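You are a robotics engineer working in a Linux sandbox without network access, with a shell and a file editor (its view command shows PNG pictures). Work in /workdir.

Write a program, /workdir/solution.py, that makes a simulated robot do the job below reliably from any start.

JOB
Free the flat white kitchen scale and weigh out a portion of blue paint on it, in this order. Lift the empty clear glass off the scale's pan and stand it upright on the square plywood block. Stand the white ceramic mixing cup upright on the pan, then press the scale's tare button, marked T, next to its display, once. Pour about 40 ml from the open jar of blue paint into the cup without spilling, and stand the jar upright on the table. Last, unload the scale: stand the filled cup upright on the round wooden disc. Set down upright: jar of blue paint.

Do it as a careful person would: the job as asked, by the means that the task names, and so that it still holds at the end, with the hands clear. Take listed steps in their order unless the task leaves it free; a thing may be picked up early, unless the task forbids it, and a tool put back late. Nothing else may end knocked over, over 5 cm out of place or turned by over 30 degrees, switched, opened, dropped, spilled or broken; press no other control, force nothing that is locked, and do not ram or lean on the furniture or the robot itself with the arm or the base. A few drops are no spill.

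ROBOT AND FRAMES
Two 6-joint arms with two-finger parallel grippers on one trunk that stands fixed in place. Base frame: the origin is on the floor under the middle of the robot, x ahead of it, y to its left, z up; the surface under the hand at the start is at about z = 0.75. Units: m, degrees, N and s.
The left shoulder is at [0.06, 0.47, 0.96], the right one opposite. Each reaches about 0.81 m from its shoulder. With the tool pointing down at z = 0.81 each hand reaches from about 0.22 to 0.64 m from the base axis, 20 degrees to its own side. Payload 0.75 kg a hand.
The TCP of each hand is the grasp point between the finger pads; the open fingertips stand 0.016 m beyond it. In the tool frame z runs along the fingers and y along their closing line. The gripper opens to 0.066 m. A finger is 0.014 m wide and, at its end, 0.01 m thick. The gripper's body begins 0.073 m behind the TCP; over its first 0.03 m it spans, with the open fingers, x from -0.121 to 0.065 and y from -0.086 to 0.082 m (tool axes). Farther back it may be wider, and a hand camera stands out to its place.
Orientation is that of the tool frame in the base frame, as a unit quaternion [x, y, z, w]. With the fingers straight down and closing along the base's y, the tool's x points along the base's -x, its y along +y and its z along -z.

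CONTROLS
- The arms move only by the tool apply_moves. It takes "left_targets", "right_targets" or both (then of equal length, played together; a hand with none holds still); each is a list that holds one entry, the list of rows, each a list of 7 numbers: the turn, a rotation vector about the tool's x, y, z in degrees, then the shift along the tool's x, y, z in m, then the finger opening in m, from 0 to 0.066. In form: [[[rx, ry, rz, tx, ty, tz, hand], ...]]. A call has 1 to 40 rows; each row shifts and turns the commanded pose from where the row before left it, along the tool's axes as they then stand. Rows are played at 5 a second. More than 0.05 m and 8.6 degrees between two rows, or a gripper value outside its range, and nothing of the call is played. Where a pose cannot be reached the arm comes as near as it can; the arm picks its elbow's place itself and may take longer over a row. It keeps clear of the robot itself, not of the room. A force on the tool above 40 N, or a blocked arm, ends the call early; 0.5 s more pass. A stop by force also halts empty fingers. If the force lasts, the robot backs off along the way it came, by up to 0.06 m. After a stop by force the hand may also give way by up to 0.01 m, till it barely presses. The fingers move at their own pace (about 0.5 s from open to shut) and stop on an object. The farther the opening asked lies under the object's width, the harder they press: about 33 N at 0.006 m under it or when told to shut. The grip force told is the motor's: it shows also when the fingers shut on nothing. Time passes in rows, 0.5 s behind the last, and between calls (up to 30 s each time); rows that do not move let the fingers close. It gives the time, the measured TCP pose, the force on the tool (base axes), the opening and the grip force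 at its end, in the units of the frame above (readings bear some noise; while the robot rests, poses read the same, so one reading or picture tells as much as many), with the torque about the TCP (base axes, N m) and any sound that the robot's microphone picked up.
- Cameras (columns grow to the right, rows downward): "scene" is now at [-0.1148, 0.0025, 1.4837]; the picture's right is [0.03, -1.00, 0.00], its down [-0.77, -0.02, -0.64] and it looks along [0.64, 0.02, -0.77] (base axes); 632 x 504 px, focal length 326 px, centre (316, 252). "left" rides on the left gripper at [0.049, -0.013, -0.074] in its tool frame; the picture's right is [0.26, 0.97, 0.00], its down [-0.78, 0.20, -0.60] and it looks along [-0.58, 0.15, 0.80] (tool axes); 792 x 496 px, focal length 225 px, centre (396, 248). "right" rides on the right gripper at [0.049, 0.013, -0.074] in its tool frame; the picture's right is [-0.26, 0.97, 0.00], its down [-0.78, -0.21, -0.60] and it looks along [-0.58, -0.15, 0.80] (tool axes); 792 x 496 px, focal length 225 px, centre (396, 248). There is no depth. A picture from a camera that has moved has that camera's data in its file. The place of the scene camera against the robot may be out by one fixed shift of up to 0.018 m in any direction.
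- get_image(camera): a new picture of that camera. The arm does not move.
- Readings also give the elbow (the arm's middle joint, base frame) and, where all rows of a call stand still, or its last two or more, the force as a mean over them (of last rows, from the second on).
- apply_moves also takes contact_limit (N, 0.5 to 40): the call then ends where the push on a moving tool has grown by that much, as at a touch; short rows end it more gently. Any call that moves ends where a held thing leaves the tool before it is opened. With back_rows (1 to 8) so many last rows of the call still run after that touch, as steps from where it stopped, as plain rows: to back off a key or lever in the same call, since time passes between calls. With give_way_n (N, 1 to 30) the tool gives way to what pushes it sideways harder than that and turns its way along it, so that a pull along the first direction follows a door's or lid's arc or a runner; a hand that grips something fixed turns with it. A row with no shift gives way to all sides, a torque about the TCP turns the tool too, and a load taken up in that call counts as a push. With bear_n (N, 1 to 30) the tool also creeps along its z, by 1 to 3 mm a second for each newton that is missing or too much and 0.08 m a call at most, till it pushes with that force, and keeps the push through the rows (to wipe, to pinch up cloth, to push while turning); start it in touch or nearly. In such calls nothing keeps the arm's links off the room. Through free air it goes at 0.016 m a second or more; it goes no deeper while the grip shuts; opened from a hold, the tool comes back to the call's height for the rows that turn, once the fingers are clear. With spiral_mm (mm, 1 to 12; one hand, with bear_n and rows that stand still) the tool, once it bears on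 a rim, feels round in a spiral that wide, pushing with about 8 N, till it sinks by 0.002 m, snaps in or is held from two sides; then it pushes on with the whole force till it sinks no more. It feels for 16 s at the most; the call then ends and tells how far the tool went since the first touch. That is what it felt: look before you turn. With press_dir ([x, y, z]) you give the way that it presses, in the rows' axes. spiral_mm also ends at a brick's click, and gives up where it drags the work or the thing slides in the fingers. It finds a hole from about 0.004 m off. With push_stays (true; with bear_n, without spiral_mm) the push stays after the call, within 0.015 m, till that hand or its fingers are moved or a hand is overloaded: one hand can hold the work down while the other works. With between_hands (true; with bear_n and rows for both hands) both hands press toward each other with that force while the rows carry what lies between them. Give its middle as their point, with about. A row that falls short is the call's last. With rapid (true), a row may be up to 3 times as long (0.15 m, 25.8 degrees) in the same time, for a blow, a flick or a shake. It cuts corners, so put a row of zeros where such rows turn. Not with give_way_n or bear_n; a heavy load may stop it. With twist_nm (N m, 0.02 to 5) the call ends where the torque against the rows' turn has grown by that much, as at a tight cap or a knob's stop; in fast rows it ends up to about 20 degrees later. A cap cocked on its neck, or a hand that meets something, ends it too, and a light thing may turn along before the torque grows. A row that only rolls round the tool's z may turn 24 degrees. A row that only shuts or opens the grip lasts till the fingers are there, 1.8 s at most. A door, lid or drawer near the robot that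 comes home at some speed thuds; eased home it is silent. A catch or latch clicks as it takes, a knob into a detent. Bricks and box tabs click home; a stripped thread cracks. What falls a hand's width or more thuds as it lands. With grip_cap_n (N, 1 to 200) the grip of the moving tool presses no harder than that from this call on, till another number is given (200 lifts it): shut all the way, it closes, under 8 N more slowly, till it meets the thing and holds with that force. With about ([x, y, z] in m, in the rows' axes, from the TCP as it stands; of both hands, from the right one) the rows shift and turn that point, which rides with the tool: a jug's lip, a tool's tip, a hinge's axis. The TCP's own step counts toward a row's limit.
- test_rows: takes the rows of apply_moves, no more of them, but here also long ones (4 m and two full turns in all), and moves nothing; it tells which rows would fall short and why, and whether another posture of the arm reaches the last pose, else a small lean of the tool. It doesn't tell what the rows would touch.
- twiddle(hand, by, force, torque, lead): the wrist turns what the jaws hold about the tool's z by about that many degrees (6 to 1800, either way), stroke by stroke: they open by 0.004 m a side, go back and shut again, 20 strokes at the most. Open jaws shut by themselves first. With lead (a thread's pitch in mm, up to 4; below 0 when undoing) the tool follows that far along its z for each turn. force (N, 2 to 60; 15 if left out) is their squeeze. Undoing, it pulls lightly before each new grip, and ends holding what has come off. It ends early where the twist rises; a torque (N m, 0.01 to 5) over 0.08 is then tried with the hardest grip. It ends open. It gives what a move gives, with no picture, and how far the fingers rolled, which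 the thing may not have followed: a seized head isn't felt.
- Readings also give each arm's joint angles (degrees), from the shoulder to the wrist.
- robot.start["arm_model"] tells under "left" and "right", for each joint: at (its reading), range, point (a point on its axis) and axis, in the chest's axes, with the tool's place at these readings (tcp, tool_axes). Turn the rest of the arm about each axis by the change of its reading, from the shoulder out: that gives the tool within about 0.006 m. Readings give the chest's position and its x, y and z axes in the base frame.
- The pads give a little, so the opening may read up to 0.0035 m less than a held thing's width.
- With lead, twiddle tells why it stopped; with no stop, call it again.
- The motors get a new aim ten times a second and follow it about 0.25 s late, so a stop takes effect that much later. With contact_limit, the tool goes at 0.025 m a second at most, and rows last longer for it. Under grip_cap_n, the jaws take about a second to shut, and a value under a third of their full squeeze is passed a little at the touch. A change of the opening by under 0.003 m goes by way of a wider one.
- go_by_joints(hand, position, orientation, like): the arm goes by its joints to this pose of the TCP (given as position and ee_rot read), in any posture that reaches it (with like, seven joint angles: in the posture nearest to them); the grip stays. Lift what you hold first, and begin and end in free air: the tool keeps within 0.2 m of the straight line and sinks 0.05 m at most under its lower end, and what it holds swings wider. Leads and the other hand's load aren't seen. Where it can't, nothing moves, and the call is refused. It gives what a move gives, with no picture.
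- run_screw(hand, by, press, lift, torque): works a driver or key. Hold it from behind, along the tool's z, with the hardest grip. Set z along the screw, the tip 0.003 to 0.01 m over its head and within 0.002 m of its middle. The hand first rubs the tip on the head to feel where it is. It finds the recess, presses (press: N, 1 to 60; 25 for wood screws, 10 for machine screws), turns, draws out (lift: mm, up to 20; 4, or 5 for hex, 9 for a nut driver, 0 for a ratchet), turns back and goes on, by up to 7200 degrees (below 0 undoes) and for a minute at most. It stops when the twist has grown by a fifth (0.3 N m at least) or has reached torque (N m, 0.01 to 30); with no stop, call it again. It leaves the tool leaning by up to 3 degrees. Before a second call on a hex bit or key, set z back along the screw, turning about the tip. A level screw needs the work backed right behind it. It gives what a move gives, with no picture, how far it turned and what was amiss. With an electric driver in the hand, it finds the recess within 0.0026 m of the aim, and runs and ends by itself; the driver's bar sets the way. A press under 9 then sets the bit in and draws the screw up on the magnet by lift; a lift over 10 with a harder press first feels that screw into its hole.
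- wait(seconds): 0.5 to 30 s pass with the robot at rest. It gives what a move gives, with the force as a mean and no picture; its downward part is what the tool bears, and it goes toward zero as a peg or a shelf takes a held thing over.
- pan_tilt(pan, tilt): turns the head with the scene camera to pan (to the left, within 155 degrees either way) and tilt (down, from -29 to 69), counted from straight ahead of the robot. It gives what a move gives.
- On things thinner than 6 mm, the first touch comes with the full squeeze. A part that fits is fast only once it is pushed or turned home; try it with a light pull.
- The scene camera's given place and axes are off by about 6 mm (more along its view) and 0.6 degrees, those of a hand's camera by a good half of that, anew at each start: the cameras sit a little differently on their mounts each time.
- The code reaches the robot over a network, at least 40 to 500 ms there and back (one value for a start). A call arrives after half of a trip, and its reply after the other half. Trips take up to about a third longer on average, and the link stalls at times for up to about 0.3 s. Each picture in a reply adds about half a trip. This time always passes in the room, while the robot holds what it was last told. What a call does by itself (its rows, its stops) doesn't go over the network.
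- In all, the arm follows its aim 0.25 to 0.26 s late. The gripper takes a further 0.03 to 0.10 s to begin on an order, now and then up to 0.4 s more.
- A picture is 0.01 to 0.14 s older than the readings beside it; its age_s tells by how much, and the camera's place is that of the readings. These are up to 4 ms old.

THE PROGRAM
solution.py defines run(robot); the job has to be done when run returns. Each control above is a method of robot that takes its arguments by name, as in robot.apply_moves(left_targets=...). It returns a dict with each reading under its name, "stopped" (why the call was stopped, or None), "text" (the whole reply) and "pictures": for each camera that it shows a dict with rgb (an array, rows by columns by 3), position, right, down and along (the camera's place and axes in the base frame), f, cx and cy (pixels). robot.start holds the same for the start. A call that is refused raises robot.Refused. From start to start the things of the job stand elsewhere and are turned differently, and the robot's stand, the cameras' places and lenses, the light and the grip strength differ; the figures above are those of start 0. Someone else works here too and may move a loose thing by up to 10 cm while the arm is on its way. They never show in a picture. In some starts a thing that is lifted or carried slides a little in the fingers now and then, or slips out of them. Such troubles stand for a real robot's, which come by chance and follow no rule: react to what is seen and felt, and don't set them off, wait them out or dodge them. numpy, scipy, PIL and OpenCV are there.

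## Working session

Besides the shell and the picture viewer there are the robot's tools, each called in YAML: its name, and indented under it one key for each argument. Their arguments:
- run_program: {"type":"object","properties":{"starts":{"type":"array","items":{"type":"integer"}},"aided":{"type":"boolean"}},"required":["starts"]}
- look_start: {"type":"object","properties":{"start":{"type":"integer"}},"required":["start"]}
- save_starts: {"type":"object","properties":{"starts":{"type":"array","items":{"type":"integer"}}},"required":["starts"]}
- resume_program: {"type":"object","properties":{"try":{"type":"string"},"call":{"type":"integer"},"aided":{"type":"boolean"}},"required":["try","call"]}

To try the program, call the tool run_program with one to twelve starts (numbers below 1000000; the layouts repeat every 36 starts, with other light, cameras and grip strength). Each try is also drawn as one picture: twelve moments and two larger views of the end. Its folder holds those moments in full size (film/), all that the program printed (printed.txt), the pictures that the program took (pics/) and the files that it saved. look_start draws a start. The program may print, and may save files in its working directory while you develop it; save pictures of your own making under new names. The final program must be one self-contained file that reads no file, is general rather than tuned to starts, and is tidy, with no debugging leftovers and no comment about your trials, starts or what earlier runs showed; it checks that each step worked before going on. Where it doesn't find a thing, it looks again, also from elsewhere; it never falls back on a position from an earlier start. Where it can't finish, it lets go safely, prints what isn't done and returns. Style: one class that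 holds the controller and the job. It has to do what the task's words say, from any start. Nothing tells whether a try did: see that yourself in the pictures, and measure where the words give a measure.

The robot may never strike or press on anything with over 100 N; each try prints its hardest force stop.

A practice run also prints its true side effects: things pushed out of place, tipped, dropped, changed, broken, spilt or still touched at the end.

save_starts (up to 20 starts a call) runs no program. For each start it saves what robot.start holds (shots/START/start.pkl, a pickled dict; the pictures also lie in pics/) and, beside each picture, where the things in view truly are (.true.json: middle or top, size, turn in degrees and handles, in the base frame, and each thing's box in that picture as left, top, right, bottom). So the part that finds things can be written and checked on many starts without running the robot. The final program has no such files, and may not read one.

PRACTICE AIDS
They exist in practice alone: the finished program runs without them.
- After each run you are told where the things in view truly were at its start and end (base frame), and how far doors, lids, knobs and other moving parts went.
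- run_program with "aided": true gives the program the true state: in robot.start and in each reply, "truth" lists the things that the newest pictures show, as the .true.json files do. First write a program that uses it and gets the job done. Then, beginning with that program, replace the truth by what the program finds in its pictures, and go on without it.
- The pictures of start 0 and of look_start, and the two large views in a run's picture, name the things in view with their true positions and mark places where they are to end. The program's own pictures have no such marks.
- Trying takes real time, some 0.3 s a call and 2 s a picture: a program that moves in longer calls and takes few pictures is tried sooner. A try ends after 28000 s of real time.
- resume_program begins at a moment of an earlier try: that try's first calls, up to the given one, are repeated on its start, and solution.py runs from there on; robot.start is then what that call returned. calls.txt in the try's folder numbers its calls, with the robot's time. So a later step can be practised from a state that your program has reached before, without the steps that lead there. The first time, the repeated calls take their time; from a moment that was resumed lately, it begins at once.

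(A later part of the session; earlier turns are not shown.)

View /tmp/m.png

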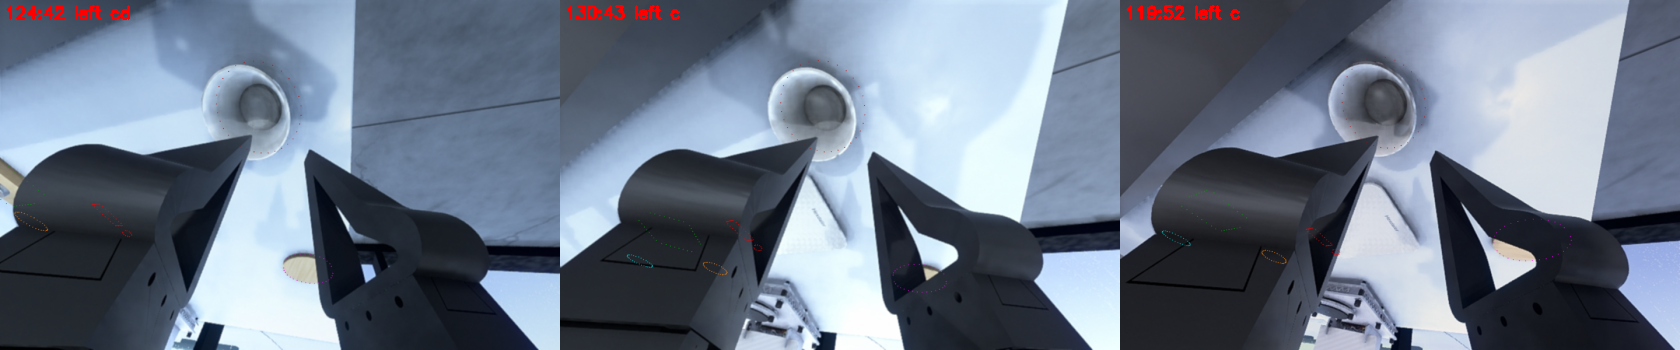

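```bash
cd /workdir; ls; ls dev; wc -l job.py; cat solution.py; sed -n 1,420p job.py
```

```text
__pycache__
dev
job.py
pics
runs
shots
solution.py
start0
tab.py
__pycache__
aid.py
base.py
dens.py
disp.py
edlib.py
fit0.py
fric.py
glyph.py
heldpics.py
job_016.py
kin.py
level.py
lg.sh
mix.py
mont.py
ov.py
pm.py
rect.py
rp.py
sol_wrap.py
summ.py
t_col.py
t_plan.py
t_scene.py
t_wide.py
wrap.py
1072 job.py
import sys; sys.path.insert(0,'/workdir/dev')
from wrap import run
"""Frees the kitchen scale, tares it with the mixing cup and weighs out blue paint."""
from collections import Counter
from itertools import product

import cv2
import numpy as np
from scipy.ndimage import gaussian_filter, grey_closing, map_coordinates, maximum_filter
from scipy.spatial.distance import cdist
from scipy.spatial.transform import Rotation

PORTION_ML, PAINT_G_PER_ML = 40.0, 1.3
PORTION_G = PORTION_ML * PAINT_G_PER_ML
TABLE = 0.75
UP = np.array([0.0, 0.0, 1.0])
OPEN = 0.066

# The arms: shoulders, link lengths, the elbow's built-in bend and the joint ranges that are used.
SHOULDER = {"left": np.array([0.06, 0.47, 0.96]), "right": np.array([0.06, -0.47, 0.96])}
UPPER_ARM, FOREARM, HAND, BEND = 0.3059, 0.300, 0.1997, 11.3
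JOINT_MIN = np.array([-120.0, -40.0, 24.0, -105.0, 10.0, -160.0])
JOINT_MAX = np.array([120.0, 67.5, 156.0, 105.0, 120.0, 160.0])
DECK_EDGE, DECK_TOP = 0.17, 0.85
# The robot keeps this hull round its fingers off its own deck (tool axes).
HULL = np.array([(np.interp(z, (-0.068, -0.05), (0.033, 0.02)), y, z)
                 for y in (-0.065, 0.065) for z in np.linspace(-0.068, 0.016, 8)])
PARK = {"left": np.array([0.30, 0.55, 1.02]), "right": np.array([0.30, -0.50, 1.02])}
LEANS = (-15, 0, 10, 20, 30, 38, 45)
TILTS = (0, 25, 50, 75)

# Each thing as an upright prism: half sides of its core, rounding radius and height.
SHAPE = {
    "scale": (0.073, 0.098, 0.012, 0.018),
    "block": (0.050, 0.050, 0.0, 0.018),
    "disc": (0.0, 0.0, 0.050, 0.009),
    "jar": (0.0, 0.0, 0.0275, 0.062),
    "glass": (0.0, 0.0, 0.025, 0.058),
    "cup": (0.0, 0.0, 0.037, 0.053),
}
SUPPORTS = ("scale", "block", "disc")
MOUTH = {"jar": 0.0243, "glass": 0.0239, "cup": 0.0335}
# The scale's parts, from the middle of its foot.
PAN = np.array([0.0, 0.018, 0.018])
BUTTON = np.array([0.055, -0.086, 0.021])
DISPLAY = np.array([0.0, -0.0862, 0.0185])
DISPLAY_HALF = (0.0298, 0.0117)

# How a thing is held: the TCP's height over its foot and distance from its axis, the wall's slope,
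# the opening for the approach and the range of openings that mean a hold. The cup is wider than
# the gripper, so its wall is pinched.
GRIP = {
    "glass": dict(height=0.036, aside=0.0, slope=0.0, opening=OPEN, hold=(0.040, 0.054)),
    "jar": dict(height=0.038, aside=0.0, slope=0.0, opening=OPEN, hold=(0.047, 0.058)),
    "cup": dict(height=0.049, aside=0.034, slope=9.0, opening=0.036, hold=(0.001, 0.010)),
}

# The display's digits, row by row, as ink from 0 to 9.
GLYPHS = {
    "0": "00234210 03788840 17844882 39700693 49600594 49600594 49600594 39600693 18833881 04878830 00245300",
    "1": "00245200 03799400 16799400 03159300 00059300 00069300 00069300 00069300 01279511 26788764 14333331",
    "2": "01455220 16999861 29954893 14300793 00003981 00038940 00488400 04972000 39952222 59977884 23333442",
    "3": "00354410 15999961 38844993 13201793 00036961 00179930 00035772 13100694 49722794 27988971 01355410",
    "4": "00003430 00027950 00168950 00466850 03733850 16502850 58414962 68768985 23335972 00003850 00001310",
    "5": "03434331 17876651 18831110 29821100 29966751 27754893 02100595 02000595 37512793 16878850 01444300",
    "6": "00243410 02787861 07852551 29610100 39745520 49965872 49710694 39600595 28831794 03777961 00245410",
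    "7": "14444451 38878994 13324882 00004850 00028720 00069500 00398100 00595000 00793000 01782000 00220000",
    "8": "01355420 16988872 29933894 29701793 16855871 05878860 28722684 59500596 49612794 16877861 01344310",
    "9": "01232210 15766750 39832771 59600683 49601794 27855894 03554794 00100682 14523871 04778730 00344200",
    " ": "0000 0000 0000 0000 0000 0000 0000 0000 0000 0000 0000",
}


def turn(axis, degrees):
    """Rotation matrix about the x (0), y (1) or z (2) axis."""
    c, s = np.cos(np.radians(degrees)), np.sin(np.radians(degrees))
    i, j = (axis + 1) % 3, (axis + 2) % 3
    matrix = np.eye(3)
    matrix[i, i], matrix[i, j], matrix[j, i], matrix[j, j] = c, -s, s, c
    return matrix


def from_vector(degrees):
    return Rotation.from_rotvec(degrees, degrees=True).as_matrix()


def to_vector(matrix):
    return Rotation.from_matrix(matrix).as_rotvec(degrees=True)


def attitude(heading, lean, slope=0.0):
    """Tool axes pointing down, leant forward along the heading and sloped to its left."""
    return turn(2, heading) @ turn(0, slope) @ turn(1, -lean) @ np.diag([-1.0, 1.0, -1.0])


def ring(count):
    angles = np.arange(count) * 2 * np.pi / count
    return np.stack([np.cos(angles), np.sin(angles), np.zeros(count)], axis=1)


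def rectangle(half_x, half_y, count):
    """Points along a rectangle's sides, and the outward direction at each."""
    outward = np.repeat(ring(4), count, axis=0)
    along = np.tile(np.linspace(-0.8, 0.8, count), 4)[:, None] * np.cross(UP, outward)
    return (outward + along) * [half_x, half_y, 0.0], outward


def grid(xs, ys, step, z=TABLE):
    return np.stack(np.meshgrid(np.arange(*xs, step), np.arange(*ys, step), [z]), -1).reshape(-1, 3)


def project(camera, points):
    local = (points - camera["position"]) @ camera["axes"]
    return local[..., :2] / np.maximum(local[..., 2:], 1e-3) * camera["f"] + camera["centre"]


def sample(image, pixels, order=1, outside=0.0):
    return map_coordinates(image, [pixels[..., 1] - 0.5, pixels[..., 0] - 0.5], order=order, cval=outside)


class PaintWeigher:
    """Controller and job.

    A Kalman filter holds the places of the things together with the errors of the cameras and of
    the joint readings; outlines matched in each picture update it. Poses are pairs of a position
    and a rotation matrix, and are true poses unless they are called readings or commands.
    """

    def __init__(self, robot):
        self.robot = robot
        self.reply = robot.start
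        self.command = {hand: self.reading(hand) for hand in SHOULDER}
        self.lag = {hand: np.array([[0.15, 0.4, 0.5, 0.1, 0.0, 0.2], [-0.15, -1.6, -0.2, -0.3, -0.4, -0.2]])
                    for hand in SHOULDER}
        self.opening = dict.fromkeys(SHOULDER, OPEN)
        self.parked = dict.fromkeys(SHOULDER, False)
        self.mount = {hand: np.zeros(3) for hand in SHOULDER}
        self.lens = {}
        self.oriented = set()
        self.floor = {}
        self.overview = None
        self.pressed = False
        self.poured = 0
        self.held = None
        self.troubles = Counter()
        self.spread = {name: [0.03, 0.03, 10.0] for name in SHAPE}
        self.spread["scene"] = [0.010] * 3 + [0.6] * 3
        for hand in SHOULDER:
            self.spread[hand + " joints"] = [1.2, 0.8, 0.8, 3.0, 3.0, 4.0]
            self.spread[hand + " camera"] = [0.0005] * 3 + [0.3] * 3
            self.spread[hand + " play"] = [0.0015] * 3 + [0.5] * 3
        ends = np.cumsum([len(spread) for spread in self.spread.values()])
        self.at = {key: slice(end - len(self.spread[key]), end) for key, end in zip(self.spread, ends)}
        self.state = np.zeros(ends[-1])
        self.covariance = np.diag(np.concatenate(list(self.spread.values())) ** 2)

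    # ---- Kinematics ----

    @staticmethod
    def joints(hand, pose):
        """Joint angles for a pose, elbow up; a pose too far away gives the stretched arm."""
        wrist = pose[0] - HAND * pose[1][:, 2] - SHOULDER[hand]
        span = min(np.linalg.norm(wrist), UPPER_ARM + FOREARM - 1e-6)
        waist = np.degrees(np.arctan2(wrist[1], wrist[0]))
        slant = np.degrees(np.arctan2(np.hypot(*wrist[:2]), wrist[2]))
        upper = slant - np.degrees(np.arccos((UPPER_ARM**2 + span**2 - FOREARM**2) / (2 * UPPER_ARM * span)))
        fore = slant + np.degrees(np.arccos((FOREARM**2 + span**2 - UPPER_ARM**2) / (2 * FOREARM * span)))
        m = (turn(2, waist) @ turn(1, fore)).T @ pose[1]
        twist = np.arctan2(m[1, 2], m[0, 2]), np.arccos(np.clip(m[2, 2], -1, 1)), np.arctan2(m[2, 1], -m[2, 0])
        return np.array([waist, upper - BEND, fore - upper + BEND, *np.degrees(twist)])

    @staticmethod
    def forward(hand, q):
        upper, fore = turn(2, q[0]) @ turn(1, q[1] + BEND), turn(2, q[0]) @ turn(1, q[1] + q[2])
        tool = fore @ turn(2, q[3]) @ turn(1, q[4]) @ turn(2, q[5])
        return SHOULDER[hand] + UPPER_ARM * upper[:, 2] + FOREARM * fore[:, 2] + HAND * tool[:, 2], tool

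    def reading(self, hand):
        return np.array(self.reply[hand + "_position"]), Rotation.from_quat(self.reply[hand + "_ee_rot"]).as_matrix()

    def corrected(self, hand, pose, state, sign=1):
        """The true pose for a reading, or with sign -1 the reading for a true pose."""
        q, play = self.joints(hand, pose), sign * state[self.at[hand + " play"]]
        position, axes = self.forward(hand, q + sign * state[self.at[hand + " joints"]])
        return pose[0] + position - self.forward(hand, q)[0] + play[:3], from_vector(play[3:]) @ axes

    def pose(self, hand):
        return self.corrected(hand, self.reading(hand), self.state)

    def leeway(self, hand, pose):
        """Degrees left to the nearest end of a joint's range; negative where the pose can't be taken."""
        q = self.joints(hand, pose) - self.state[self.at[hand + " joints"]]
        return min((q - JOINT_MIN).min(), (JOINT_MAX - q).min())

    @staticmethod
    def bearing(hand, point):
        return np.degrees(np.arctan2(point[1] - SHOULDER[hand][1], point[0] - SHOULDER[hand][0]))

    def between(self, hand, start, end, fractions):
        """Poses on an arc round the shoulder, which keeps what is held upright, or else by the joints."""
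        if not self.held and np.linalg.norm(end[0] - start[0]) > 0.15:
            first, last = self.joints(hand, start), self.joints(hand, end)
            return [self.forward(hand, first + t * (last - first)) for t in fractions]
        swing = self.bearing(hand, end[0]) - self.bearing(hand, start[0])
        first, last = start[0] - SHOULDER[hand], turn(2, -swing) @ (end[0] - SHOULDER[hand])
        twist = to_vector(turn(2, -swing) @ end[1] @ start[1].T)
        return [(SHOULDER[hand] + turn(2, t * swing) @ (first + t * (last - first)),
                 turn(2, t * swing) @ from_vector(t * twist) @ start[1]) for t in fractions]

    # ---- The map ----

    def place(self, name, local=(0.0, 0.0, 0.0)):
        """Base coordinates of points given from the middle of a thing's foot."""
        x, y, yaw = self.state[self.at[name]]
        return np.asarray(local) @ turn(2, yaw).T + [x, y, self.floor[name]]

    def seat(self, support):
        """Where a thing is to stand on a support."""
        return self.place(support, PAN if support == "scale" else SHAPE[support][3] * UP)

    def margin(self, name, points):
        """Level distance of points from a thing's side, negative within it."""
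        local = (points - self.place(name)) @ turn(2, self.state[self.at[name]][2])
        beyond = np.abs(local[..., :2]) - SHAPE[name][:2]
        return np.linalg.norm(np.maximum(beyond, 0), axis=-1) + np.minimum(beyond.max(axis=-1), 0) - SHAPE[name][2]

    def ground(self, points):
        """Height of the surface that a vessel would stand on at each point."""
        height = np.full(points.shape[:-1], TABLE)
        for name in SUPPORTS:
            if name in self.floor:
                height[self.margin(name, points) < 0] = TABLE + SHAPE[name][3]
        return height

    def loosen(self, key, kept=0.0):
        """Lets the filter forget a part of its state, all but the share that is kept."""
        part = self.at[key]
        self.state[part] *= kept
        self.covariance[part] *= kept
        self.covariance[:, part] *= kept
        self.covariance[part, part] += (1 - kept**2) * np.diag(np.square(self.spread[key]))

    def enter(self, name, spot):
        """Puts a thing on the map anew at x, y and yaw."""
        self.loosen(name)
        self.state[self.at[name]] = spot
        self.floor[name] = TABLE if name in SUPPORTS else float(self.ground(np.array([spot]))[0])

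    def clearance(self, points, ignore=()):
        """Least distance of points from the deck and from the things on the map."""
        gaps = [(points[..., 0] - DECK_EDGE, points[..., 2] - DECK_TOP)]
        gaps += [(self.margin(name, points), points[..., 2] - floor - SHAPE[name][3])
                 for name, floor in self.floor.items() if name not in ignore]
        return min((np.hypot(np.maximum(a, 0), np.maximum(b, 0)) + np.minimum(np.maximum(a, b), 0)).min()
                   for a, b in gaps)

    @staticmethod
    def gripper(pose, opening):
        """Points on the gripper's body and fingers."""
        body = np.stack(np.meshgrid(np.linspace(-0.121, 0.065, 10), np.linspace(-0.086, 0.086, 9), [-0.073, -0.103]), -1)
        fingers = [(0.0, side * (opening / 2 + out), z) for side in (-1, 1)
                   for out, z in ((0.006, 0.016), (0.016, -0.005), (0.026, -0.025), (0.04, -0.045))]
        return np.vstack([body.reshape(-1, 3), fingers]) @ pose[1].T + pose[0]

    def load(self, pose):
        """Points round the foot and the rim of the held thing, with the tool at this pose."""
        _, _, radius, height = SHAPE[self.held["name"]]
        local = np.vstack([radius * ring(12), radius * ring(12) + height * UP])
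        return (local @ self.held["axes"].T + self.held["foot"]) @ pose[1].T + pose[0]

    # ---- Seeing ----

    def view(self, name):
        """A new picture, with the channels in which outlines are sought."""
        picture = self.robot.get_image(camera=name)["pictures"][name]
        return self.prepare(name, picture)

    def prepare(self, name, picture):
        rgb = gaussian_filter(picture["rgb"].astype(np.float32), (0.6, 0.6, 0))
        log = np.log(rgb + 8)
        view = dict(name=name, rgb=rgb, f=picture["f"], centre=np.array([picture["cx"], picture["cy"]]),
                    position=np.array(picture["position"]),
                    axes=np.array([picture["right"], picture["down"], picture["along"]]).T,
                    red=log[..., 0], wood=log[..., 2] - log[..., 0], line=log[..., 1],
                    shade=np.maximum(log.mean(axis=2), log[..., 2] - 0.15))
        bright = rgb.max(axis=2)
        size = 5 if name == "scene" else 11
        dark = cv2.morphologyEx((bright < 0.4 * np.percentile(bright, 85)).astype(np.uint8), cv2.MORPH_OPEN,
                                np.ones((size, size), np.uint8))
        labels = cv2.connectedComponents(dark)[1]
        outer = np.concatenate([labels[0], labels[-1], labels[:, 0], labels[:, -1]])
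        hidden = np.isin(labels, outer[outer > 0]).astype(np.uint8)
        hidden[[0, -1]] = hidden[:, [0, -1]] = 1
        if name in SHOULDER:
            view["reading"] = self.reading(name)
        if self.held and self.held["name"] != "glass":
            outline = project(self.camera(view, self.state), self.load(self.pose(self.held["hand"])))
            cv2.fillConvexPoly(hidden, cv2.convexHull(np.clip(outline, -5000, 5000).astype(np.int32)), 1)
        view["hidden"] = cv2.dilate(hidden, np.ones((size, size), np.uint8))
        slope = cv2.morphologyEx(view["line"], cv2.MORPH_GRADIENT, np.ones((3, 3)))
        view["rough"] = np.uint8(slope > 0.15) & (1 - view["hidden"])
        table = project(self.camera(view, self.state), grid((0.2, 0.7), (-0.3, 0.45), 0.01))
        table = table[sample(view["hidden"], table, 0, 1) == 0].astype(int)
        white = np.percentile(rgb[table[:, 1], table[:, 0]], 75, axis=0) if len(table) else 255
        view["tint"] = np.moveaxis(rgb / white, 2, 0)
        return view

    def camera(self, view, state):
        """The camera of a picture, corrected by the errors in the state."""
        name, position, axes = view["name"], view["position"], view["axes"]
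        if name == "scene":
            error = state[self.at["scene"]]
            return dict(view, position=position + error[:3], axes=from_vector(error[3:]) @ axes)
        error = state[self.at[name + " camera"]]
        read, true = view["reading"], self.corrected(name, view["reading"], state)
        return dict(view, position=true[0] + true[1] @ (read[1].T @ (position - read[0]) + self.mount[name] + error[:3]),
                    axes=true[1] @ from_vector(error[3:]) @ read[1].T @ axes)

    @staticmethod
    def outlines(name):
        """A thing's outlines: points, outward directions, side height, channel and clear contrast."""
        half_x, half_y, radius, height = SHAPE[name]
        if name == "scale":
            sides, outward = rectangle(*DISPLAY_HALF, 8)
            return [(sides + DISPLAY, outward, 0.0, "red", 0.10),
                    (0.008 * ring(12) + BUTTON, ring(12), 0.003, "red", 0.25)]
        if name == "block":
            sides, outward = rectangle(half_x, half_y, 8)
            return [(sides + height * UP, outward, height, "wood", 0.12)]
        if name == "disc":
            return [(radius * ring(32) + height * UP, ring(32), height, "wood", 0.10)]
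        channel, contrast = {"jar": ("red", 0.20), "glass": ("line", 0.10), "cup": ("shade", 0.10)}[name]
        return [(MOUTH[name] * ring(32) + height * UP, ring(32), 0.0, channel, contrast)]

    @staticmethod
    def lay_out(camera, outline, feet, yaw):
        """An outline's silhouette for each foot: its points, their pixels and the outward normals there."""
        points, outward = outline[0] @ turn(2, yaw).T + feet[..., None, :], outline[1] @ turn(2, yaw).T
        points[..., 2] -= outline[2] * (((camera["position"] - points) * outward).sum(axis=-1) > 0)
        pixels = project(camera, points)
        tangent = project(camera, points + 1e-3 * np.cross(UP, outward)) - pixels
        normals = tangent[..., ::-1] * [-1, 1] / (np.linalg.norm(tangent, axis=-1, keepdims=True) + 1e-9)
        return points, pixels, normals

    @staticmethod
    def response(view, channel, pixels, normals, width=1.0):
        """How much darker the inside of an edge is than its outside, or a line than both its sides."""
        image = view[channel]
        if channel == "line":
            sides = [sample(image, pixels + side * (width + 1.5) * normals) for side in (-1, 1)]
            return np.minimum(*sides) - sample(image, pixels)
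        return sample(image, pixels + width * normals) - sample(image, pixels - width * normals)

    @staticmethod
    def blur(camera, name, points):
        """How soft a thing's edge is at these points, in pixels; the cup's rim is rounded."""
        return (0.003 if name == "cup" else 0.001) * camera["f"] / np.linalg.norm(points - camera["position"], axis=-1)

    def match(self, camera, name, feet, yaw):
        """For each foot, how well the thing's outlines fit the picture there, up to 1."""
        scores = []
        for outline in self.outlines(name):
            points, pixels, normals = self.lay_out(camera, outline, feet, yaw)
            shown = sample(camera["hidden"], pixels, 0, 1) == 0
            width = np.maximum(1.3, self.blur(camera, name, points))[..., None]
            strength = np.clip(self.response(camera, outline[3], pixels, normals, width) / outline[4], -0.5, 1.2)
            scores.append((strength * shown).sum(axis=-1) / np.maximum(shown.sum(axis=-1), 0.7 * shown.shape[-1]))
        return np.mean(scores, axis=0) / 1.2

    @staticmethod
    def likely(camera, name, feet):
        """Which feet show the thing's colours; for the scale they stand for its button's foot."""
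        red, green, blue = camera["tint"]
        wood, paint, dark = red > 1.07 * blue, blue > 2.1 * green, blue < 0.3
        grey = (blue < 0.9) & (red > 0.6 * blue) & ~wood & ~dark

        def share(mask, radius, height=SHAPE[name][3]):
            pixels = project(camera, feet[:, None] + radius * np.vstack([0.8 * ring(8), 0.35 * ring(4)]) + height * UP)
            shown = sample(camera["hidden"], pixels, 0, 1) == 0
            return (sample(mask.astype(np.uint8), pixels, 0) * shown).sum(axis=1) / np.maximum(shown.sum(axis=1), 2)

        if name == "scale":
            return (share(red < 0.7, 0.006, BUTTON[2]) > 0.4) & (share(red > 0.7, 0.045) > 0.55)
        if name in SUPPORTS:
            return share(wood, 0.055) > 0.5
        if name == "glass":
            return share(red < 0.5, MOUTH[name]) < 0.3
        painted, plain = share(paint, MOUTH[name]), share(grey, MOUTH[name])
        if name == "jar":
            return (painted > 0.15) & (plain > 0.05)
        return (plain > 0.3) & (painted + plain > 0.55)

    def grain(self, camera, point):
        """The spacing of trial places that suits a camera's distance from a point."""
        return max(1.2 * (point - camera["position"]) @ camera["axes"][:, 2] / camera["f"], 0.001)

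    def calm(self, camera, name, feet, yaw):
        """For each foot, how free of edges the picture is round the thing, and within it if it is the cup."""
        spread = (0.009, 0.014) if name == "scale" else (-0.022, -0.011, 0.02, 0.03) if name == "cup" else (0.02, 0.03)
        points = np.vstack([outline[0] + d * outline[1] for outline in self.outlines(name) for d in spread])
        return 1 - sample(camera["rough"], project(camera, points @ turn(2, yaw).T + feet[:, None]), 0).mean(axis=1)

    def best(self, camera, name, feet, yaws, pivot, wary=False):
        """The best fit of a thing with a pivot point over one of these feet: score, and x, y and yaw."""
        fits = [(0.0, None)]
        for yaw in yaws if len(feet) else []:
            turned = feet - turn(2, yaw) @ (pivot * [1, 1, 0])
            scores = self.match(camera, name, turned, yaw)
            if wary:
                scores *= np.minimum(self.calm(camera, name, turned, yaw) / 0.85, 1.05) ** 2
                scores *= np.interp(feet[:, 0], (0.5, 0.7), (1.0, 0.75))
            fits.append((scores.max(), np.r_[turned[scores.argmax(), :2], yaw]))
        return max(fits, key=lambda fit: fit[0])

    def track(self, camera, name, gate):
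        """The best fit of a thing near its place on the map."""
        pivot = DISPLAY if name == "scale" else np.zeros(3)
        middle, yaw = self.place(name, pivot * [1, 1, 0]), self.state[self.at[name]][2]
        feet = middle + grid((-gate, gate), (-gate, gate), self.grain(camera, middle + SHAPE[name][3] * UP), 0.0)
        if name in ("block", "disc"):
            feet = feet[self.likely(camera, name, feet)]
        return self.best(camera, name, feet, yaw + np.arange(-2, 3) * gate * 90 if SHAPE[name][0] else [0.0], pivot)
```

```bash
cd /workdir; sed -n 420,760p job.py
```

```text
        return self.best(camera, name, feet, yaw + np.arange(-2, 3) * gate * 90 if SHAPE[name][0] else [0.0], pivot)

    def search(self, camera, name, seen, anywhere):
        """The best fit of a thing round its last place, else anywhere in reach, apart from those seen."""
        areas = [((0.16, 0.80), (-0.42, 0.60))]
        if name in self.floor or (name == "glass" and "scale" in self.floor):
            x, y, _ = self.place(name) if name in self.floor else self.seat("scale")
            areas = [((x - size, x + size), (y - size, y + size)) for size in (0.04, 0.14)] + areas * anywhere
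        for xs, ys in areas:
            middle = np.array([np.mean(xs), np.mean(ys), TABLE])
            feet = grid(xs, ys, max(0.7 * self.grain(camera, middle), np.ptp(ys) / 450))
            if name not in SUPPORTS:
                feet[:, 2] = self.ground(feet)
            feet = feet[sample(camera["hidden"], project(camera, feet + SHAPE[name][3] * UP), 0, 1) == 0]
            for other in seen:
                if (other in SUPPORTS) == (name in SUPPORTS):
                    feet = feet[self.margin(other, feet) > max(0.015, SHAPE[name][2] - 0.008)]
            yaws = {"scale": range(-180, 180, 3), "block": range(0, 90, 4)}.get(name, [0])
            fit = self.best(camera, name, feet[self.likely(camera, name, feet)], yaws, BUTTON * (name == "scale"), True)
            if fit[0] > (0.4 if name == "glass" and np.ptp(xs) < 0.1 else 0.55):
                return fit[1]
        return None

    def measure(self, camera, name, spot, reach):
        """Edge points of a thing within some pixels of its outlines at x, y and yaw."""
        foot, offsets, found = np.array([*spot[:2], self.floor[name]]), np.arange(-reach, reach + 0.1, 0.2), []
        for outline in self.outlines(name):
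            points, pixels, normals = self.lay_out(camera, outline, foot, spot[2])
            line, blur = pixels[:, None] + offsets[:, None] * normals[:, None], self.blur(camera, name, points)
            strength = self.response(camera, outline[3], line, normals[:, None], max(1.0, 0.4 * blur.mean()))
            peak = strength.argmax(axis=1)
            pixels = line[np.arange(len(line)), peak]
            good = (strength.max(axis=1) > 0.4 * outline[4]) & (peak > 0) & (peak < len(offsets) - 1)
            good &= sample(camera["hidden"], pixels, 0, 1) == 0
            noise = np.hypot(0.8, 0.7 * blur)
            found.append(np.c_[(points - foot) @ turn(2, spot[2]), pixels, normals / noise[:, None]][good])
        return np.vstack(found)

    def fuse(self, view, spots, state):
        """State and covariance after a picture. A thing that disagrees with the rest counts as moved."""
        keys = ["scene"] if view["name"] == "scene" else [view["name"] + s for s in (" joints", " camera", " play")]
        active = np.r_[tuple(self.at[key] for key in keys + list(spots))]
        nudge = 1e-3 * np.concatenate(list(self.spread.values()))
        moved, state = dict.fromkeys(spots, 0.006), state.copy()
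        for step, reach in enumerate((4.0, 4.0, 3.0, 2.0, 2.0, 2.0)):
            if step != 1:
                camera = self.camera(view, state)
                edges = {name: self.measure(camera, name, spot if step == 0 else state[self.at[name]], reach)
                         for name, spot in spots.items()}

            def misfit(x):
                camera, parts = self.camera(view, x), []
                for name, edge in edges.items():
                    spot = x[self.at[name]]
                    points = edge[:, :3] @ turn(2, spot[2]).T + [*spot[:2], self.floor[name]]
                    parts.append(((project(camera, points) - edge[:, 3:5]) * edge[:, 5:]).sum(axis=1))
                return np.concatenate(parts)

            residual = misfit(state)
            jacobian = np.zeros((len(residual), len(state)))
            for i in active:
                jacobian[:, i] = (misfit(state + nudge * (np.arange(len(state)) == i)) - residual) / nudge[i]
            drift = np.zeros(len(state))
            for name in spots:
                drift[self.at[name]] = (moved[name] * np.array([1, 1, 500])) ** 2
            prior = np.linalg.inv(self.covariance + np.diag(drift))
            weights = np.ones(len(residual))
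            for _ in range(4):
                covariance = np.linalg.inv(prior + (jacobian.T * weights) @ jacobian)
                change = covariance @ (prior @ (self.state - state) - (jacobian.T * weights) @ residual)
                weights = 1 / (1 + (2 * (residual + jacobian @ change)) ** 2)
            state += change
            shift = drift * (prior @ (state - self.state))
            moved = {name: np.hypot(0.0005, np.linalg.norm(shift[self.at[name]] / [1, 1, 500])) for name in spots}
        return state, covariance

    def look(self, eye, wanted=(), anywhere=False):
        """Updates the map from a new picture, searching for wanted things that are not in their places."""
        view, state, covariance = self.view(eye), self.state, self.covariance
        for gate in (0.018,) if eye in self.oriented else (0.045, 0.018):
            camera = self.camera(view, state)
            near = [name for name in self.floor
                    if eye == "scene" or np.linalg.norm(self.place(name) - camera["position"]) < 0.43]
            fits = {name: self.track(camera, name, gate) for name in near if name != "glass" or gate < 0.03}
            spots = {name: spot for name, (score, spot) in fits.items() if score > 0.5}
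            if spots:
                state, covariance = self.fuse(view, spots, state)
        self.state, self.covariance = state, covariance
        camera, found = self.camera(view, state), {}
        for name in SHAPE:
            lost = name in wanted and name not in spots
            spot = self.search(camera, name, [*spots, *found], anywhere) if lost else None
            if spot is not None:
                self.enter(name, spot)
                found[name] = spot
        if found:
            self.state, self.covariance = self.fuse(view, found, self.state)
        view["seen"] = {*spots, *found}
        if len(view["seen"]) > 1:
            self.oriented.add(eye)
        if eye == "scene":
            self.overview = view
        return view

    def read_display(self, view):
        """The grams that the scale shows in a picture, or None where it can't be read."""
        if "scale" not in view["seen"]:
            return None
        face = grid((-0.029, 0.0292), (-0.00725, 0.012), 0.0005, 0.0).reshape(39, 117, 3)[::-1]
        shade = sample(view["rgb"][..., 1], project(self.camera(view, self.state), self.place("scale", DISPLAY + face)))
        ink = grey_closing(shade, (13, 13)) - shade
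        ink /= gaussian_filter(maximum_filter(ink, (39, 17)) + 10, 4)
        glyphs = {sign: np.array([list(row) for row in rows.split()], np.float32) for sign, rows in GLYPHS.items()}
        scores = []
        for grams in range(200):
            text = np.hstack([glyphs[sign] for sign in f"{grams} "])
            text = cv2.resize(np.pad(text, ((0, 0), ((28 - text.shape[1]) // 2, 0))), None, fx=3, fy=3)
            scores.append(cv2.matchTemplate(ink[:, :text.shape[1] + 9], text, cv2.TM_CCOEFF_NORMED).max())
        second, first = np.sort(scores)[-2:]
        return int(np.argmax(scores)) if first > 0.82 and first - second > 0.015 else None

    def fit_mount(self, hand, view):
        """Finds the hand camera's true place on the gripper from the outlines of the open fingertips."""
        position, axes = view["reading"]
        camera = dict(view, position=axes.T @ (view["position"] - position), axes=axes.T @ view["axes"])
        corners = np.array([[0.011, 0.0087, 0.002], [0.009, 0.0, 0.016], [-0.0014, 0.0, 0.016], [-0.0034, 0.0, 0.002]])
        corners[:, 1] += self.reply[hand + "_width"] / 2
        along = np.repeat(np.diff(corners, axis=0), 6, axis=0)
        points = np.repeat(corners[:3], 6, axis=0) + np.tile(np.linspace(0.2, 0.8, 6), 3)[:, None] * along
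        points, along = np.vstack([points, points * [1, -1, 1]]), np.vstack([along, along * [-1, 1, -1]])
        camera["bright"] = view["rgb"].max(axis=2)
        shifts = 0.001 * np.array(list(product(range(-10, 11), repeat=3)))
        shift = np.zeros(3)
        for width, scale in ((2.0, 1.0), (1.0, 0.12)):
            trials = shift + scale * shifts
            pixels = project(camera, points - trials[:, None])
            tangent = project(camera, points - shift + 1e-3 * along) - project(camera, points - shift)
            normals = tangent[:, ::-1] * [-1, 1] / np.linalg.norm(tangent, axis=1, keepdims=True)
            shift = trials[self.response(camera, "bright", pixels, normals, width).sum(axis=1).argmax()]
        self.mount[hand] = shift
        self.lens[hand] = dict(position=camera["position"] + shift, axes=camera["axes"], f=view["f"], centre=view["centre"])

    # ---- Moving ----

    def play(self, hand, commands):
        """Sends commanded poses as rows; a call that ends early or falls short is a trouble."""
        rows = np.array([[*to_vector(a[1].T @ b[1]), *(a[1].T @ (b[0] - a[0])), self.opening[hand]]
                         for a, b in zip([self.command[hand], *commands], commands)])
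        way = np.linalg.norm(rows[:, :3], axis=1).sum() / 60 + np.linalg.norm(rows[:, 3:6], axis=1).sum() / 0.3
        self.loosen(hand + " play", np.exp(-way))
        self.command[hand], self.parked[hand] = commands[-1], False
        for first in range(0, len(rows), 40):
            self.reply = self.robot.apply_moves(**{hand + "_targets": [rows[first:first + 40].tolist()]})
            if self.reply["stopped"] or "out of reach" in self.reply["text"]:
                self.command[hand] = self.reading(hand)
                raise RuntimeError(f"the {hand} hand was stopped ({self.reply['stopped'] or 'out of reach'})")
        if self.held and not self.holds():
            raise RuntimeError(f"the {self.held['name']} has left the fingers")

    def move(self, hand, pose, pace=0.5, arch=0.0):
        """Goes to a pose, easing in and out. Each joint's command leads by the lag last seen in that direction."""
        start, goal, lag = self.reading(hand), self.corrected(hand, pose, self.state, -1), self.lag[hand]

        def path(fractions):
            return [(position + arch * np.sin(np.pi * t) * UP, axes)
                    for (position, axes), t in zip(self.between(hand, start, goal, fractions), fractions)]

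        def led(lead, way):
            return lead + 0.9 * ((way > 0.02) * np.maximum(lag[0] - lead, 0) + (way < -0.02) * np.minimum(lag[1] - lead, 0))

        probe = path(np.linspace(0, 1, 9))
        ways = np.diff([self.joints(hand, step) for step in probe], axis=0)
        lead = self.joints(hand, self.command[hand]) - self.joints(hand, start)
        first = led(np.clip(lead, lag[1] - 0.7, lag[0] + 0.7), ways[0])
        last = led(first, ways[-1])
        need = max(max(np.linalg.norm(b[0] - a[0]) / 0.028, np.linalg.norm(to_vector(a[1].T @ b[1])) / 5.0)
                   for a, b in zip(probe, probe[1:]))
        times = np.linspace(0, 1, int(np.ceil(8 * need / pace)) + 2)[1:]
        fractions = times**2 * (3 - 2 * times)
        self.play(hand, [self.forward(hand, self.joints(hand, step) + first + t * (last - first))
                         for step, t in zip(path(fractions), fractions)])
        lead = self.joints(hand, self.command[hand]) - self.joints(hand, self.reading(hand))
        lag += 0.5 * (lead - lag) * [ways[-1] > 0.1, ways[-1] < -0.1]

    def settle(self, hand, pose, tolerance):
        """Moves till the hand is within a level and an upright tolerance of a pose."""
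        for _ in range(5):
            self.move(hand, pose, 0.4)
            miss = self.pose(hand)[0] - pose[0]
            if np.hypot(*miss[:2]) < tolerance[0] and abs(miss[2]) < tolerance[1]:
                return
        if np.linalg.norm(miss) > 0.008:
            raise RuntimeError(f"the {hand} hand does not get to its place")

    def set_fingers(self, hand, opening):
        if opening != self.opening[hand]:
            self.opening[hand] = opening
            self.play(hand, [self.command[hand]] * 2)

    def holds(self):
        low, high = GRIP[self.held["name"]]["hold"]
        return low < self.reply[self.held["hand"] + "_width"] < high

    def body(self, hand, pose):
        """Points on a gripper and on what it holds."""
        points = self.gripper(pose, self.opening[hand])
        return np.vstack([points, self.load(pose)]) if self.held and self.held["hand"] == hand else points

    def travel(self, hand, goal, alone=True):
        """Goes from one free pose to another, over whatever stands between them."""
        if alone:
            self.park("left" if hand == "right" else "right")
        fractions = np.linspace(0.1, 0.9, 13)
        way = np.array([self.body(hand, pose) for pose in self.between(hand, self.pose(hand), goal, fractions)])
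        for arch in np.arange(0, 0.07, 0.015):
            if self.clearance(way + arch * np.sin(np.pi * fractions)[:, None, None] * UP) > 0.035:
                break
        self.move(hand, goal, 0.6 if self.held and self.held["hand"] == hand else 1.0, arch)

    def park(self, hand):
        """Takes a hand out of the way and out of the head camera's view, or with a load back to where it took it."""
        if not self.parked[hand]:
            empty = PARK[hand], attitude(self.bearing(hand, PARK[hand]), 0)
            self.travel(hand, self.held["hover"] if self.held and self.held["hand"] == hand else empty, alone=False)
            self.parked[hand] = True

    def clear_away(self):
        """Parks both hands; the right one first, as it may stand in the left one's way."""
        self.park("right")
        self.park("left")

    def lookout(self, hand, axes, point, distance):
        """The pose with these axes that has a point in the clear part of the hand camera's picture."""
        return point - axes @ (self.lens[hand]["position"] * [1, 0, 1] + distance * np.array([-0.05, 0, 1])), axes

    @staticmethod
    def backed(pose, distance):
        """A pose drawn back, half along the fingers and half straight up."""
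        way = UP - pose[1][:, 2]
        return pose[0] + distance * way / np.linalg.norm(way), pose[1]

    def feel_down(self, hand, pose, push, depth):
        """Lowers the hand onto a pose in small steps, till it stalls and presses with about this force.

        The force counts from what friction alone showed while the hand still ran freely.
        """
        self.settle(hand, (pose[0] + 0.036 * UP, pose[1]), (0.003, 0.008))
        self.move(hand, (pose[0] + 0.019 * UP, pose[1]))
        free, stalled = [6.0], 0
        for _ in range(32):
            before, force = self.pose(hand)[0], self.reply[hand + "_ft_force"][2]
            height = before[2] - pose[0][2]
            if not stalled:
                free.append(force if force > 2.5 else 6.0)
            elif force - max(free[-2:]) > push + 3 * (stalled == 1) + 4 * (height > 0.009):
                return
            if height < -depth:
                break
            astray = (pose[0] - before) * [1, 1, 0]
            drop = 0.005 if height > 0.010 or force < 0 else 0.003
            step = 0.5 * astray * (np.linalg.norm(astray) > 0.0015 and not stalled) - drop * UP
            self.play(hand, [(self.command[hand][0] + step, self.command[hand][1])] * 3)
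            stalled = stalled + 1 if before[2] - self.pose(hand)[0][2] < 0.5 * drop else 0
        raise RuntimeError("nothing was felt where it should be")

    # ---- Planning ----

    @staticmethod
    def grasp(name, foot, heading, lean, side):
        """The pose in which a hand holds a thing that stands at this foot."""
        grip = GRIP[name]
        position = foot + grip["height"] * UP + side * grip["aside"] * turn(2, heading)[:, 1]
        return position, attitude(heading, lean, -side * grip["slope"])

    def hover(self, hand, name, foot, axes):
        """Where a hand stands to look at a thing before it takes it, or at its place before it sets it down."""
        return self.lookout(hand, axes, foot + 0.035 * UP, 0.20)

    def strain(self, hand, poses, gap=1.0):
        """A cost that grows as poses near the ends of the joints' ranges and as a gap to other things closes."""
        leeway = min(self.leeway(hand, pose) for pose in poses)
        gap = min(gap, self.clearance(HULL @ poses[0][1].T + poses[0][0], ignore=SHAPE) - 0.006)
        return 4 / leeway + 0.01 / (gap - 0.003) if leeway > 1 and gap > 0.004 else np.inf

    def stances(self, name, foot):
        """For each grip (hand, lean and side), the cost and heading of its best way to a thing at this foot."""
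        stances = {}
        for grip in product(SHOULDER, LEANS, (1, -1) if GRIP[name]["aside"] else (1,)):
            hand, lean, side = grip
            options = [(np.inf, None)]
            for offset in range(-60, 61, 12) if np.linalg.norm((foot - SHOULDER[hand])[:2]) < 0.78 else []:
                heading = self.bearing(hand, foot) + offset
                pose = self.grasp(name, foot, heading, lean, side)
                poses = [pose, self.backed(pose, 0.055), self.hover(hand, name, foot, pose[1])]
                if self.strain(hand, poses) < np.inf:
                    gap = self.clearance(self.gripper(pose, GRIP[name]["opening"]), ignore=[name])
                    wanted = 30 if (name, hand) == ("jar", "left") else 0
                    options.append((self.strain(hand, poses, gap) + 0.006 * (abs(lean) + abs(offset - wanted)), heading))
            cost, heading = min(options, key=lambda option: option[0])
            stances[grip] = cost + 0.3 * self.troubles[name, grip], heading
        return stances

    def vacant(self, name, spots):
        """The spots that lie on bare table, well clear of the other things."""
        radius, camera = SHAPE[name][2], self.camera(self.overview, self.state)
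        patch = project(camera, spots[:, None] + (radius + 0.02) * np.vstack([ring(16), 0.6 * ring(8)]))
        bare = (sample(camera["tint"][0], patch).min(axis=1) > 0.5) & (sample(camera["rough"], patch, 0).mean(axis=1) < 0.1)
        gaps = np.min([self.margin(other, spots) for other in self.floor if other != name], axis=0)
        return spots[bare & (gaps > radius + 0.03)]

    def plan(self, name, goal, wanted=None):
        """The next carry toward a goal: grip, heading to take the thing, and place and heading to set it down.

        Where no one grip serves both ends well, the thing is set down on the table in between.
        """
        here = {self.held["grip"]: (0.0, None)} if self.held else self.stances(name, self.place(name))
        there = wanted or self.stances(name, goal)

        def carry(start, end):
            return min(((start[grip][0] + end.get(grip, (np.inf,))[0], grip) for grip in start))

        cost, grip = carry(here, there)
        routes = [(cost, (grip, here[grip][1], goal, there.get(grip, (np.inf, None))[1]))]
        if cost < 3.3 or (self.held and cost < np.inf):
            return routes[0][1]
        for spot in self.vacant(name, grid((0.28, 0.50), (-0.16, 0.13), 0.03)):
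            via = self.stances(name, spot)
            cost, grip = carry(here, via)
            routes.append((cost + carry(via, there)[0] + 0.8, (grip, here[grip][1], spot, via[grip][1])))
        cost, route = min(routes, key=lambda option: option[0])
        if cost == np.inf:
            raise RuntimeError(f"no hand can carry the {name} where it is to go")
        return route

    def pouring(self, heading, lean, tilt):
        """The pose that holds the jar's lip over the cup at a tilt, with its wall clear of the cup's rim."""
        radius, height, angle = MOUTH["jar"], SHAPE["jar"][3], np.radians(max(tilt, 1))
        lip = self.place("cup", SHAPE["cup"][3] * UP) + 0.002 * turn(2, heading)[:, 0]
        lip[2] += 0.014 + max(0.0, min(height * np.cos(angle), (SHAPE["cup"][2] + 0.002) / np.tan(angle)))
        lip_from_tcp = turn(2, heading) @ turn(1, tilt) @ [radius, 0, height - GRIP["jar"]["height"]]
        return lip - lip_from_tcp, attitude(heading, lean - tilt)
```

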